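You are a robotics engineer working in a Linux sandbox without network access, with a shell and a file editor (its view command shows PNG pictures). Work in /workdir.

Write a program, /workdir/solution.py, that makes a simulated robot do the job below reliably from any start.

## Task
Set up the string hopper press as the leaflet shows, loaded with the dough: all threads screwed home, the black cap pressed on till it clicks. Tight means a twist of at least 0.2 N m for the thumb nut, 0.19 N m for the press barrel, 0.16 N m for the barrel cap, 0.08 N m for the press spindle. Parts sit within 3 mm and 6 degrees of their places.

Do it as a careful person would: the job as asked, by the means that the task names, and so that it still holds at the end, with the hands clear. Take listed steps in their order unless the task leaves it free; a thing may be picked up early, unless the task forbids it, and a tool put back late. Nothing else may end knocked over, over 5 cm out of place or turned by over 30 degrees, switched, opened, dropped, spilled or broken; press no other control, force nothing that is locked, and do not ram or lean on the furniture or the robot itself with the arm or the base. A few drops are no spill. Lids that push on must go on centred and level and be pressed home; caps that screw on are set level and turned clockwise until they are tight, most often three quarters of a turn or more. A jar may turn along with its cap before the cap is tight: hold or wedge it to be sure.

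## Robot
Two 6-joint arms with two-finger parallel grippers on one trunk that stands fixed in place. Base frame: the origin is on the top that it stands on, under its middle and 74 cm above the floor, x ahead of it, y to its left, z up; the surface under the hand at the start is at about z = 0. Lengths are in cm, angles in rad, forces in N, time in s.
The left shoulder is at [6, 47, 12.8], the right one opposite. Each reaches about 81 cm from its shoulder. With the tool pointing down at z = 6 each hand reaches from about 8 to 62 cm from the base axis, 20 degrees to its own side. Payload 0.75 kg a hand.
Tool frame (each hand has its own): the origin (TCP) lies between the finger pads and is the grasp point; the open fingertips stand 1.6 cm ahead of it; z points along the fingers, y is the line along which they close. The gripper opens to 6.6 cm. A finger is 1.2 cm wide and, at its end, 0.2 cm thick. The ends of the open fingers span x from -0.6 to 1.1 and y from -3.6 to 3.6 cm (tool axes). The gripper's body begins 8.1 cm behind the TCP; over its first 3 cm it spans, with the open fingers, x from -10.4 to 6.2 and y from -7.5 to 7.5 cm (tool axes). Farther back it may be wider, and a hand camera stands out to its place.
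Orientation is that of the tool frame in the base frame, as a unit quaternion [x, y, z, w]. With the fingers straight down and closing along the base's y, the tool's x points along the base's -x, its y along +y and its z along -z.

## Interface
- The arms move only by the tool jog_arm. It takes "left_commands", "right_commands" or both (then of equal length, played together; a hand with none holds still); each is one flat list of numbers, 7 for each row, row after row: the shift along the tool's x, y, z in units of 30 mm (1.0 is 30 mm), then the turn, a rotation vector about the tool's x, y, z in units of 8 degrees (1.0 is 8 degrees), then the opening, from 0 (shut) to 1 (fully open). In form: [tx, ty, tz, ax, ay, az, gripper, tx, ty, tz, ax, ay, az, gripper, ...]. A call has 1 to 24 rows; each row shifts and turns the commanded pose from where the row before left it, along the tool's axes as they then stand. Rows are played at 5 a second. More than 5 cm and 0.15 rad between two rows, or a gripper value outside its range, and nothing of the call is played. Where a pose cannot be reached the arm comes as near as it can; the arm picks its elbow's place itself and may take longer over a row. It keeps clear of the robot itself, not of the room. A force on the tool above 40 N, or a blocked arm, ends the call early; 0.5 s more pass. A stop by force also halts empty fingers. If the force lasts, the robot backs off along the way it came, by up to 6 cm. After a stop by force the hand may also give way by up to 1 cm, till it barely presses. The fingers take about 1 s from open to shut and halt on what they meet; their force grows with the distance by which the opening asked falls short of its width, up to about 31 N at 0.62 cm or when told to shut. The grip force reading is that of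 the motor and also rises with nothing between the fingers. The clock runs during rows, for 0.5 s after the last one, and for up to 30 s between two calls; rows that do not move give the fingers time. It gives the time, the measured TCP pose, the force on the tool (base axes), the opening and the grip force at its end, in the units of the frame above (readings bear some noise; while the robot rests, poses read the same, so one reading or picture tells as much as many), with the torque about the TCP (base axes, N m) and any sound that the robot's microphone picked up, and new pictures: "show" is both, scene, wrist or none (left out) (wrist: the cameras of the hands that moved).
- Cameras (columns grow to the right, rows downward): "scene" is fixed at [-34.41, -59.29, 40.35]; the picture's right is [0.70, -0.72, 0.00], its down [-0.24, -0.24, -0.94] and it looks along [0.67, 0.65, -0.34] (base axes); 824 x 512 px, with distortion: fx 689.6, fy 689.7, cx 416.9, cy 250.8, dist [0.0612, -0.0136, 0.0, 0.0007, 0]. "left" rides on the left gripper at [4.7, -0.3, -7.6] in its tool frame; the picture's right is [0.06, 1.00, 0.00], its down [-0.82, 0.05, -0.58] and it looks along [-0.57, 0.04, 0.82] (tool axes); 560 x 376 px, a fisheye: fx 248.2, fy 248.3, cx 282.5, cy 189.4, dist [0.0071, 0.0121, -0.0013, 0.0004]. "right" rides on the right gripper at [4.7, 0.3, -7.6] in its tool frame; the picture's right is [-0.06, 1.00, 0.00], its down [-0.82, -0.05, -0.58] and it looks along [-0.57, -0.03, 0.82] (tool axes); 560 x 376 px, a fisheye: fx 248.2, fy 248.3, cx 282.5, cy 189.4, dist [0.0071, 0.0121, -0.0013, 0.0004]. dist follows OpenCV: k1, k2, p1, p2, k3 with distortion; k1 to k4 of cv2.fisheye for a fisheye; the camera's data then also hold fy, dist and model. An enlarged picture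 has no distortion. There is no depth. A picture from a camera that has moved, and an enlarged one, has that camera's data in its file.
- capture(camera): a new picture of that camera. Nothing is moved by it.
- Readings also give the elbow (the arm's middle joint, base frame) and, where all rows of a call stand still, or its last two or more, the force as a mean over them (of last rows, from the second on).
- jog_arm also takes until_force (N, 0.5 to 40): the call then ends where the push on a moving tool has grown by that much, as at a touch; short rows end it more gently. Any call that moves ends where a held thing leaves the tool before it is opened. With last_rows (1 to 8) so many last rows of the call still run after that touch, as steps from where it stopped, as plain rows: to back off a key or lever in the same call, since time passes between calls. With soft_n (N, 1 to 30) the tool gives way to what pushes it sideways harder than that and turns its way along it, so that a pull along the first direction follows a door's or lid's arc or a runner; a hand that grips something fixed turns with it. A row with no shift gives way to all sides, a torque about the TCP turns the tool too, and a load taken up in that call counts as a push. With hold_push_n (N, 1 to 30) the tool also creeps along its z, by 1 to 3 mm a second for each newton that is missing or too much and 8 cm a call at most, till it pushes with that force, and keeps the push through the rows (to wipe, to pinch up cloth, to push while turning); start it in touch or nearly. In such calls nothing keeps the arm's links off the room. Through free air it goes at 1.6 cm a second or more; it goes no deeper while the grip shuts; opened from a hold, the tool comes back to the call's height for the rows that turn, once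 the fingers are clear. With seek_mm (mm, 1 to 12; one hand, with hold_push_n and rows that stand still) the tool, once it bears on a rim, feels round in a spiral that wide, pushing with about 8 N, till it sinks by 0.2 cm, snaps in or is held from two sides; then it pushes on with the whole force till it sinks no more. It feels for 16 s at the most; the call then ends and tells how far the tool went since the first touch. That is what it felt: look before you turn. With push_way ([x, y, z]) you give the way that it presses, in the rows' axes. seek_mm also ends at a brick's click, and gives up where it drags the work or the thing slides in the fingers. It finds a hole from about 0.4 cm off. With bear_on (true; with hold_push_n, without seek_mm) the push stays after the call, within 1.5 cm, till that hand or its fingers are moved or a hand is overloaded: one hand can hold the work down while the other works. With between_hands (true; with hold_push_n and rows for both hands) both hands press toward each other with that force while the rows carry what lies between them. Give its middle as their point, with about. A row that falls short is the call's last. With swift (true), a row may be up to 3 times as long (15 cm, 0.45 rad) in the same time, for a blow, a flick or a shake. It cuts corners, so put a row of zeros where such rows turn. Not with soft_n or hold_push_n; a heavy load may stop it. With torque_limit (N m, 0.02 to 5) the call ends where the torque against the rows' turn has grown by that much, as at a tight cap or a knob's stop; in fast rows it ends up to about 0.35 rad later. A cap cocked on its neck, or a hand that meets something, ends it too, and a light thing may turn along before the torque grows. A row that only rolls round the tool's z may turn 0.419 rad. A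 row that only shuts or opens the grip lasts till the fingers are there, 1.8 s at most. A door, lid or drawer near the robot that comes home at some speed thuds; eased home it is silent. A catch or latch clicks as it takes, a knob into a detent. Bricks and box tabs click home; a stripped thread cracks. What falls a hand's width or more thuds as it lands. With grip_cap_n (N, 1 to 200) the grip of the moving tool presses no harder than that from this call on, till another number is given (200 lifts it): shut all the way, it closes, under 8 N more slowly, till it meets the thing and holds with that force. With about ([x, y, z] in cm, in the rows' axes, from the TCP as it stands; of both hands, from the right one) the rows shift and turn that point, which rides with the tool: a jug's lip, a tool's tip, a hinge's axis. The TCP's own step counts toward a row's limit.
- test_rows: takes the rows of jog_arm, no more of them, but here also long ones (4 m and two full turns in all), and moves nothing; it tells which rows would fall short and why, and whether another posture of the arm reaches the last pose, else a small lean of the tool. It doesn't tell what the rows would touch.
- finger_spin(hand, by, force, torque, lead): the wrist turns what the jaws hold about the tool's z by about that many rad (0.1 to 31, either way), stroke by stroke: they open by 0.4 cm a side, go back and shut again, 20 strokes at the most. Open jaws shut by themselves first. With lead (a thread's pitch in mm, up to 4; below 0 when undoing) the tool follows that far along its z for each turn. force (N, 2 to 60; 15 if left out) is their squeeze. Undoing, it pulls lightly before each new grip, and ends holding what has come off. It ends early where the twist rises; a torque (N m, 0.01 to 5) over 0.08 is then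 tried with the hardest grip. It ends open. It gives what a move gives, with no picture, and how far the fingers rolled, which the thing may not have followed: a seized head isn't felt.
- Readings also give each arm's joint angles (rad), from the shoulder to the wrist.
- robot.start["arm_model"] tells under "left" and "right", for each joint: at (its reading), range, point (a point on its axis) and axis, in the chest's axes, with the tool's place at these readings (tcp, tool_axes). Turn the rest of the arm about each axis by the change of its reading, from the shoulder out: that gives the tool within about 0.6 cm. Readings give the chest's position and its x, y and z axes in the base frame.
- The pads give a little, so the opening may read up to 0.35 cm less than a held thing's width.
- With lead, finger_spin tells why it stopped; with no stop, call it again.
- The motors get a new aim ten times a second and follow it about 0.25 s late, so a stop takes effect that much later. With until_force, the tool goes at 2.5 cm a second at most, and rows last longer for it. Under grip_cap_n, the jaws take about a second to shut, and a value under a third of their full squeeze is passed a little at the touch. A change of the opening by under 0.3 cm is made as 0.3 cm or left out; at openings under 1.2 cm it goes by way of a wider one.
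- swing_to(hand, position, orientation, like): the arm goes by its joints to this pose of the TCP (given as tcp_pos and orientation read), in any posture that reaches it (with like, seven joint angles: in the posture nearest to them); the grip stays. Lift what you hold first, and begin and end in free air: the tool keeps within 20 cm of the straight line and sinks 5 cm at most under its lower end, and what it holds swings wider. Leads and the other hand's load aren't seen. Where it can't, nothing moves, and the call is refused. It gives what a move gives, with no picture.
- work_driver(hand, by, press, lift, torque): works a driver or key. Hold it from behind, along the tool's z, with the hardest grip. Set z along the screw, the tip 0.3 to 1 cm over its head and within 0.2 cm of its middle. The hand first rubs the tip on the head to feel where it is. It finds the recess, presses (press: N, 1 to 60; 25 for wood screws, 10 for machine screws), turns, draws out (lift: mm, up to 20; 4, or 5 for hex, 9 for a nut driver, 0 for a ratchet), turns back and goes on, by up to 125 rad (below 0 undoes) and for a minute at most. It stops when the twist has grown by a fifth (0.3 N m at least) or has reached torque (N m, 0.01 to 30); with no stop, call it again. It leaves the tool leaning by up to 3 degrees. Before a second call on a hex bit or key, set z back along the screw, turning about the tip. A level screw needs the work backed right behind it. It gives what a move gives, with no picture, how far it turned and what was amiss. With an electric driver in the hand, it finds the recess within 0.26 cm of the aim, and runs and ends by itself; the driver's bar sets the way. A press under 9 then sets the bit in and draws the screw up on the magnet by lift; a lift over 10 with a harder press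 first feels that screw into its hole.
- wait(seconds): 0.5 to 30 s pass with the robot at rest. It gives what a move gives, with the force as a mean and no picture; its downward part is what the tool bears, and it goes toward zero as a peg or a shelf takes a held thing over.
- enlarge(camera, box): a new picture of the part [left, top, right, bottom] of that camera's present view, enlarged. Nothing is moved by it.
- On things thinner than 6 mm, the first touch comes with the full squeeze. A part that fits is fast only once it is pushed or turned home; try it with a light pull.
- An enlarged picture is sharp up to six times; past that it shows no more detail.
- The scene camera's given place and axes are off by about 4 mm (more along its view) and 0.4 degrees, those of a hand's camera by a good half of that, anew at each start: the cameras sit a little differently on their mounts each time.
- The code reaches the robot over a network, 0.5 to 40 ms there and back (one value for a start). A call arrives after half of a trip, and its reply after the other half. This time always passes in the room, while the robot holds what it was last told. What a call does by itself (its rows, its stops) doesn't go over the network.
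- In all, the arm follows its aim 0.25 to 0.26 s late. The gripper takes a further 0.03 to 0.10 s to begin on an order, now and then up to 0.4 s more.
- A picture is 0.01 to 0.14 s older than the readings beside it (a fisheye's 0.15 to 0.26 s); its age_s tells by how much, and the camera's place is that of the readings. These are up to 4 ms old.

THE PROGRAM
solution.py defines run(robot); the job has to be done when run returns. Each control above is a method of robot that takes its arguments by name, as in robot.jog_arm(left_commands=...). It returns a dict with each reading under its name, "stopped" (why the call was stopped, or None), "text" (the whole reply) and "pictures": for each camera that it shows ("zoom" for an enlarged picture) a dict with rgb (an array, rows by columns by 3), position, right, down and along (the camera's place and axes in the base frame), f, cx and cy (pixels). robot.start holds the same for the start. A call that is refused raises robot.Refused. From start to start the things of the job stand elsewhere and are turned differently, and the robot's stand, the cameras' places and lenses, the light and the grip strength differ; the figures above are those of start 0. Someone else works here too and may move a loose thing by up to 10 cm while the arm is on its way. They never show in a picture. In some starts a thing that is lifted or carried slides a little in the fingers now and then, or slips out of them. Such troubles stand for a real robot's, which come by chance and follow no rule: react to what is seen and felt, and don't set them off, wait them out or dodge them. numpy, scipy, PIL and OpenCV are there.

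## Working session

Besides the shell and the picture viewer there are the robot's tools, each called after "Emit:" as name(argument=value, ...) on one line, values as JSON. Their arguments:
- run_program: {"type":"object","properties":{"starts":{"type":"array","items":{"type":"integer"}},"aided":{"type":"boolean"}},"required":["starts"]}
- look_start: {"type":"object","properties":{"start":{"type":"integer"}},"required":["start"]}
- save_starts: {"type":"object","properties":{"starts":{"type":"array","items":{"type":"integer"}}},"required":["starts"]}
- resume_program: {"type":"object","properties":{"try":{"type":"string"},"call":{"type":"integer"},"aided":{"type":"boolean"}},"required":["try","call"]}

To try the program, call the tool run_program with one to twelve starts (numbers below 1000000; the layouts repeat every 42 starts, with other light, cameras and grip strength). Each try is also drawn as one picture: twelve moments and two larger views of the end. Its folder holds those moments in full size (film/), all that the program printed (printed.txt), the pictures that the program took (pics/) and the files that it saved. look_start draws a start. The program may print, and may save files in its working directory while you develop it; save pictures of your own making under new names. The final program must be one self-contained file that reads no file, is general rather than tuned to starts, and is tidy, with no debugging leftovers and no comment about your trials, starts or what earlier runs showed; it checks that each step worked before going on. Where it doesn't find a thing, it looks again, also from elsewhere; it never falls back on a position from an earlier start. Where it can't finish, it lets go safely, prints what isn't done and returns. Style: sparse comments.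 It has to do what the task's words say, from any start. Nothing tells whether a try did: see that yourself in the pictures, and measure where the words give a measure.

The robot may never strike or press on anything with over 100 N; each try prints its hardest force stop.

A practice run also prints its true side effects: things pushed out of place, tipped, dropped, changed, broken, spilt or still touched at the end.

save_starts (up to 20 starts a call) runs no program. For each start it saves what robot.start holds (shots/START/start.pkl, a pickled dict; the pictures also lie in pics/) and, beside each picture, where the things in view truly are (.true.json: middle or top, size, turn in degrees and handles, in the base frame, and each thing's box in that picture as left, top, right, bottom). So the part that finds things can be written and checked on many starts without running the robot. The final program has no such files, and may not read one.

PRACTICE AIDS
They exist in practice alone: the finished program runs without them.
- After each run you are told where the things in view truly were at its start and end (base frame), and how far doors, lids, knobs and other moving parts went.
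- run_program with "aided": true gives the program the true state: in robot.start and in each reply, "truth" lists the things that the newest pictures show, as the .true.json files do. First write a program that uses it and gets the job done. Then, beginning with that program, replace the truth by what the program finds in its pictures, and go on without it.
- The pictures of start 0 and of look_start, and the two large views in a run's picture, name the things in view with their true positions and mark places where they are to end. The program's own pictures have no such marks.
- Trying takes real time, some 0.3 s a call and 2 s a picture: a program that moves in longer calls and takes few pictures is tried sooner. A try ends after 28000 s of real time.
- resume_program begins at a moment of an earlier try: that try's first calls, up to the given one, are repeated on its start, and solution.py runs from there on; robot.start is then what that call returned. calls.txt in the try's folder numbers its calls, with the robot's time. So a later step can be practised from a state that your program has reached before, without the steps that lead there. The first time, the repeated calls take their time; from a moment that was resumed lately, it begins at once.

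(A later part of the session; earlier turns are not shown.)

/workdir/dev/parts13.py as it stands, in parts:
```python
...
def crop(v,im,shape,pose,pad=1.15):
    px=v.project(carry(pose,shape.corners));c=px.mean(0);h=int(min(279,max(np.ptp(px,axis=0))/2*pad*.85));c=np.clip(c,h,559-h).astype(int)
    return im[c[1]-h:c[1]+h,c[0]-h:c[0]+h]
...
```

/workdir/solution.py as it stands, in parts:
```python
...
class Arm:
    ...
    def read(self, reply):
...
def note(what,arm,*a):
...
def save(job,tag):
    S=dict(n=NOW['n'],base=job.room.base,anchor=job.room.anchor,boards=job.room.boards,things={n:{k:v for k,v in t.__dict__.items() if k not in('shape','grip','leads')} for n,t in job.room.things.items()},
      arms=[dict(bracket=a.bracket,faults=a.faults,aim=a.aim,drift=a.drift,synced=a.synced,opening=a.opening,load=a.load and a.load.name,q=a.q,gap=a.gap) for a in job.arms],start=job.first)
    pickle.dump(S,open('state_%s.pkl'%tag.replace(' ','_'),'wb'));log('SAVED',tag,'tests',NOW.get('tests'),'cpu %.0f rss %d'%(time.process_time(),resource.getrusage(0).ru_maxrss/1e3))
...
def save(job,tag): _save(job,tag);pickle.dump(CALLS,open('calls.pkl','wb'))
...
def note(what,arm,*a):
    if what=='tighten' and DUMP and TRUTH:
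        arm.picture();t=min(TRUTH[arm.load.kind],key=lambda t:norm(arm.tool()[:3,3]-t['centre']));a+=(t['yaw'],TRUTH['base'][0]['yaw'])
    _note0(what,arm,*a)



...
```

Emit:
run_program(starts=[461,12], aided=true)

```text
start 461: the program ran to its end; ended at 335 s after 232 calls; force stops 0; side effects: hp barrel is still touched; picture: runs/048_start461/film.png
truly, at the start (base frame, cm): press base middle [33.6, -2.7, 4.5], turned -82.0 degrees; steel saucer middle [33.3, 38.3, 1.9], turned 179.0 degrees; press bridge middle [46.2, 31.4, 2.6], turned -90.0 degrees; steel disc middle [19.9, -23.2, 1.3], turned -24.0 degrees; star disc middle [19.6, 35.7, 1.1], turned 110.0 degrees; ribbon disc middle [20.2, 26.4, 1.3], turned -171.0 degrees; noodle disc middle [21.4, 15.2, 1.5], turned -163.0 degrees; dough roll middle [30.3, -34.7, 3.3], turned 95.0 degrees; press piston middle [22.2, -37.1, 2.3], turned -47.0 degrees; hand wheel middle [35.1, -22.2, 1.7], turned 59.0 degrees; thumb nut middle [36.4, 26.4, 1.8], turned 173.0 degrees; thumb nut middle [45.3, 16.7, 1.8], turned 107.0 degrees; press barrel middle [47.8, -25.1, 3.5], turned -5.0 degrees; barrel cap middle [37.3, -44.0, 2.6], turned -88.0 degrees; press spindle middle [45.1, -32.4, 2.2], turned 172.0 degrees; wheel cap middle [37.9, -34.2, 1.7], turned 151.0 degrees
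truly, at the end (base frame, cm): press base middle [20.6, -2.5, 4.5], turned -127.0 degrees; steel saucer middle [33.3, 38.3, 1.9], turned 179.0 degrees; press bridge middle [46.2, 31.4, 2.6], turned -90.0 degrees; steel disc middle [19.9, -23.2, 1.3], turned -24.0 degrees; star disc middle [19.6, 35.7, 1.1], turned 110.0 degrees; ribbon disc middle [20.2, 26.4, 1.3], turned -171.0 degrees; noodle disc middle [21.4, 15.2, 1.5], turned -163.0 degrees; dough roll middle [30.3, -34.7, 3.3], turned 95.0 degrees; press piston middle [22.2, -37.1, 2.3], turned -47.0 degrees; hand wheel middle [35.1, -22.2, 1.7], turned 59.0 degrees; thumb nut middle [36.4, 26.4, 1.8], turned 173.0 degrees; thumb nut middle [45.3, 16.7, 1.8], turned 107.0 degrees; press barrel middle [22.4, -4.3, 19.2], turned -24.0 degrees; barrel cap middle [37.3, -44.0, 2.6], turned -88.0 degrees; press spindle middle [44.9, -33.3, 2.2], turned -117.0 degrees; wheel cap middle [37.9, -34.2, 1.7], turned 151.0 degrees
barrel carried to the press
crash

start 12: the program ran to its end; ended at 401 s after 277 calls; force stops 4, the hardest at 40 N; side effects: none; picture: runs/048_start12/film.png
truly, at the start (base frame, cm): press base middle [35.5, 6.8, 4.5], turned -90.0 degrees; steel saucer middle [31.5, 41.4, 1.9], turned -171.0 degrees; press bridge middle [41.0, 37.5, 2.6], turned -90.0 degrees; steel disc middle [20.9, -9.8, 1.5], turned 33.0 degrees; star disc middle [-0.4, 22.9, 0.6], turned -155.0 degrees; ribbon disc middle [18.7, 44.1, 1.5], turned -49.0 degrees; noodle disc middle [9.3, 27.8, 0.6], turned 135.0 degrees; dough roll middle [20.5, -24.3, 3.3], turned -21.0 degrees; press piston middle [44.6, -31.6, 2.3], turned -27.0 degrees; hand wheel middle [30.2, -16.5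, 1.7], turned -90.0 degrees; thumb nut middle [29.6, 32.5, 1.8], turned 128.0 degrees; thumb nut middle [40.8, 22.2, 1.8], turned -32.0 degrees; press barrel middle [41.0, -16.7, 3.6], turned 96.0 degrees; barrel cap middle [28.2, -36.3, 2.3], turned 129.0 degrees; press spindle middle [31.0, -26.8, 2.2], turned -179.0 degrees; wheel cap middle [10.6, -9.6, 1.0], turned 112.0 degrees
truly, at the end (base frame, cm): press base middle [22.4, 4.5, 4.5], turned -83.0 degrees; steel saucer middle [31.5, 41.4, 1.9], turned -171.0 degrees; press bridge middle [41.0, 37.5, 2.6], turned -90.0 degrees; steel disc middle [20.9, -9.8, 1.5], turned 33.0 degrees; star disc middle [-0.4, 22.9, 0.6], turned -155.0 degrees; ribbon disc middle [18.7, 44.1, 1.5], turned -49.0 degrees; noodle disc middle [9.3, 27.8, 0.6], turned 135.0 degrees; dough roll middle [20.5, -24.3, 3.3], turned -21.0 degrees; press piston middle [44.6, -31.6, 2.3], turned -27.0 degrees; hand wheel middle [30.2, -16.5, 1.7], turned -90.0 degrees; thumb nut middle [29.6, 32.5, 1.8], turned 128.0 degrees; thumb nut middle [40.8, 22.2, 1.8], turned -32.0 degrees; press barrel middle [40.5, 2.0, 4.3], turned 139.0 degrees; barrel cap middle [28.2, -36.3, 2.3], turned 129.0 degrees; press spindle middle [31.0, -27.6, 2.2], turned -108.0 degrees; wheel cap middle [10.6, -9.6, 1.0], turned 112.0 degrees
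Trying again, since the left arm was stopped: stopped in row 7 (left hand): the arm was blocked; the commanded pose is now the measured one.
Trying again, since the left arm was stopped: stopped in row 7 (left hand): the arm was blocked; the commanded pose is now the measured one.
Trying again, since the left arm was stopped: stopped in row 6 (left hand): the force on the tool passed its limit at 40 N (the readings are from after the stop); the commanded pose is now the measured one.
Trying again, since the left arm was stopped: stopped in row 6 (left hand): the force on the tool passed its limit at 40 N (the readings are from after the stop); the commanded pose is now the measured one.
Trying again, since the left arm was stopped: stopped in row 7 (left hand): the force on the tool passed its limit at 40 N (the readings are from after the stop); the commanded pose is now the measured one.
Trying again, since the left arm was stopped: stopped in row 6 (left hand): the force on the tool passed its limit at 40 N (the readings are from after the stop); the commanded pose is now the measured one.
crash
```

```bash
cd /workdir; cp /tmp/solution_048.py solution.py; python -c "
import ast;t=open('solution.py').read();ast.parse(t);print(len(t.splitlines()),'lines');print([w for w in ('truth','TRUTH','open(','pickle','imwrite','note(','SKIP') if w in t])
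ns={};exec(compile(t,'solution.py','exec'),ns);print(callable(ns['run']))"; python -m pyflakes solution.py 2>&1 | head -5; grep -c "press is set up" /tmp/dry048.txt; grep -c "^start" /tmp/dry048.txt; grep -v -E "^start|press is set up" /tmp/dry048.txt | cut -c1-160 | sort | uniq -c | head; grep -E "grip|!!|down|study barrel" runs/048_start12/log.txt | tail -12 | cut -c1-150; python - <<'E'
from PIL import Image
ims=[Image.open(f'/workdir/runs/048_start{s}/film.png').crop((0,600,640,1000)) for s in (461,12)]
o=Image.new('RGB',(1280,400))
for i,m in enumerate(ims):o.paste(m,(i*640,0))
o.save('/tmp/ends048.png')
E
```

```text
2712 lines
[]
True
python3.13: No module named pyflakes
0
42
  286 #195 study barrel r 0.37 n611 [-0.01  0.02  0.51] [-0.7 -0.1  0.2] ERR [-0.2  0.  -0.1] tilt 95/94
  331 #230 study barrel r 0.49 n707 [-0.12 -0.01  0.16] [-0.7 -0.2  0.3] ERR [-0.26 -0.03 -0.2 ] tilt 94/94
  352 #243 grip l off [-0.04 -0.   -0.01] [-0.7 -0.   0.1] gap 4.74 sq 0.0 F [ 4. -5. -0.]
  358 #248   !! stopped in row 7 (left hand): the arm was blocked; the commanded pose is now the measured  []
  363 #253   !! stopped in row 7 (left hand): the arm was blocked; the commanded pose is now the measured  []
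  368 #256   !! stopped in row 6 (left hand): the force on the tool passed its limit at 40 N (the readings []
  372 #259   !! stopped in row 6 (left hand): the force on the tool passed its limit at 40 N (the readings []
  376 #262   !! stopped in row 7 (left hand): the force on the tool passed its limit at 40 N (the readings []
  381 #265   !! stopped in row 6 (left hand): the force on the tool passed its limit at 40 N (the readings []
  397 #274 down l off [-0.01  0.1   0.14] [-0.1 -0.1  0.3] gap 4.74 sq 0.0 F [-1. -1.  4.]
    return self.hands.set_down(arm, spots[k], False)
  File "solution.py", line 2085, in set_down
```

View /tmp/ends048.png

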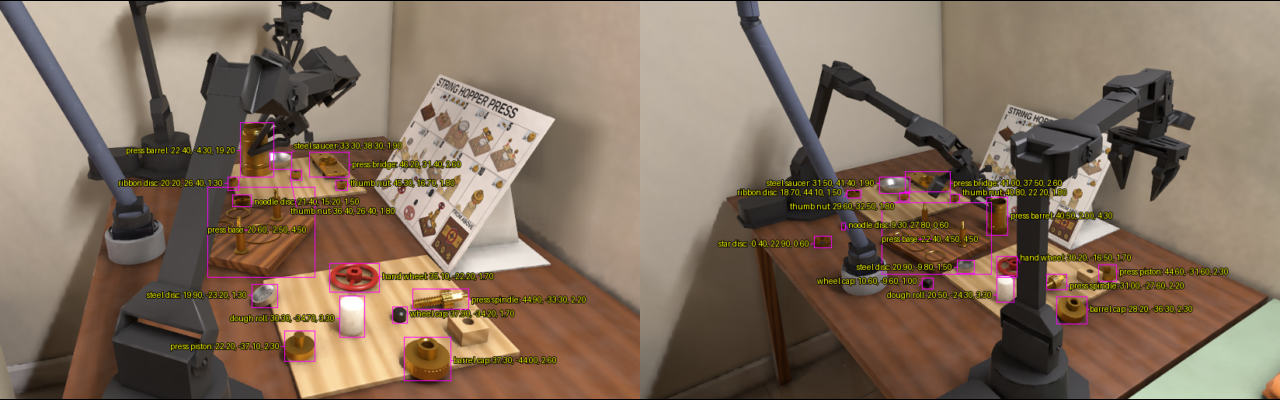

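```bash
cd /workdir; sed -n '/^def run/,/^$/p' dev/aid.py | cut -c1-170 | head -24; for n in $(seq 0 41); do tail -n 1 /tmp/w/log$n.txt | sed -E 's/^ *[0-9]+ #[0-9]+ //' | cut -c1-40; done | sort | uniq -c | sort -rn | head -5; echo "black cap reached: $(grep -l '===== black cap' /tmp/w/log{0..41}.txt | wc -l), tracebacks: $(grep -l Traceback /tmp/w/log{0..41}.txt | wc -l), troubles: $(grep -l TROUBLE /tmp/w/log{0..41}.txt | wc -l)"; cmp solution.py /tmp/solution_048.py && echo clean build in place; grep -n "#" solution.py | grep -i -E "start [0-9]|trial|tried|run [0-9]" | head -3
```

```text
def run(robot):
    try:
        take_truth(robot.start.get('truth'));names=[s.name for s in STEPS]
        if RESUME:
            NOW['job']=job=restore(robot,*RESUME)
            for n in names[:names.index(RESUME[1]) if RESUME[1]!='base' else 0]: t=job.room.things[n];t.done=t.handled=True
        else:
            NOW['job']=job=Job(robot);job.first=dict(robot.start)
            job.persist(job.get_bearings, 3)
            log('anchor',job.room.anchor[:2,3],'yaw %.1f'%(job.room.anchor[1,0]/DEG),'bridge',[t['centre'] for t in TRUTH.get('bridge',[])],'lost',[t.name for t in job.fi
        for n in SKIP: job.room.things[n].done=True
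        if UNTIL=='base': return
        try:
            if not RESUME or RESUME[1]=='base': job.persist(lambda: bring_base(job.room,job.eyes), 4)
            for _ in range(3*len(STEPS)):
                if not job.left() or job.left()[0].name==UNTIL: break
                name=job.left()[0].name;log('=====',name);save(job,name)
                job.persist(job.advance,14)
            log('DONE')
        except Trouble as e: log('GAVE UP',e);print('gave up',job.left()[0].name)
        job.finish()
    except (Exception,Cap): log(traceback.format_exc());print('crash')
CALLS=[]
_send=Arm.call
     42 DONE
black cap reached: 42, tracebacks: 0, troubles: 0
clean build in place
1533:# those that it has only after a fall, and the step between the attitudes that are tried
```

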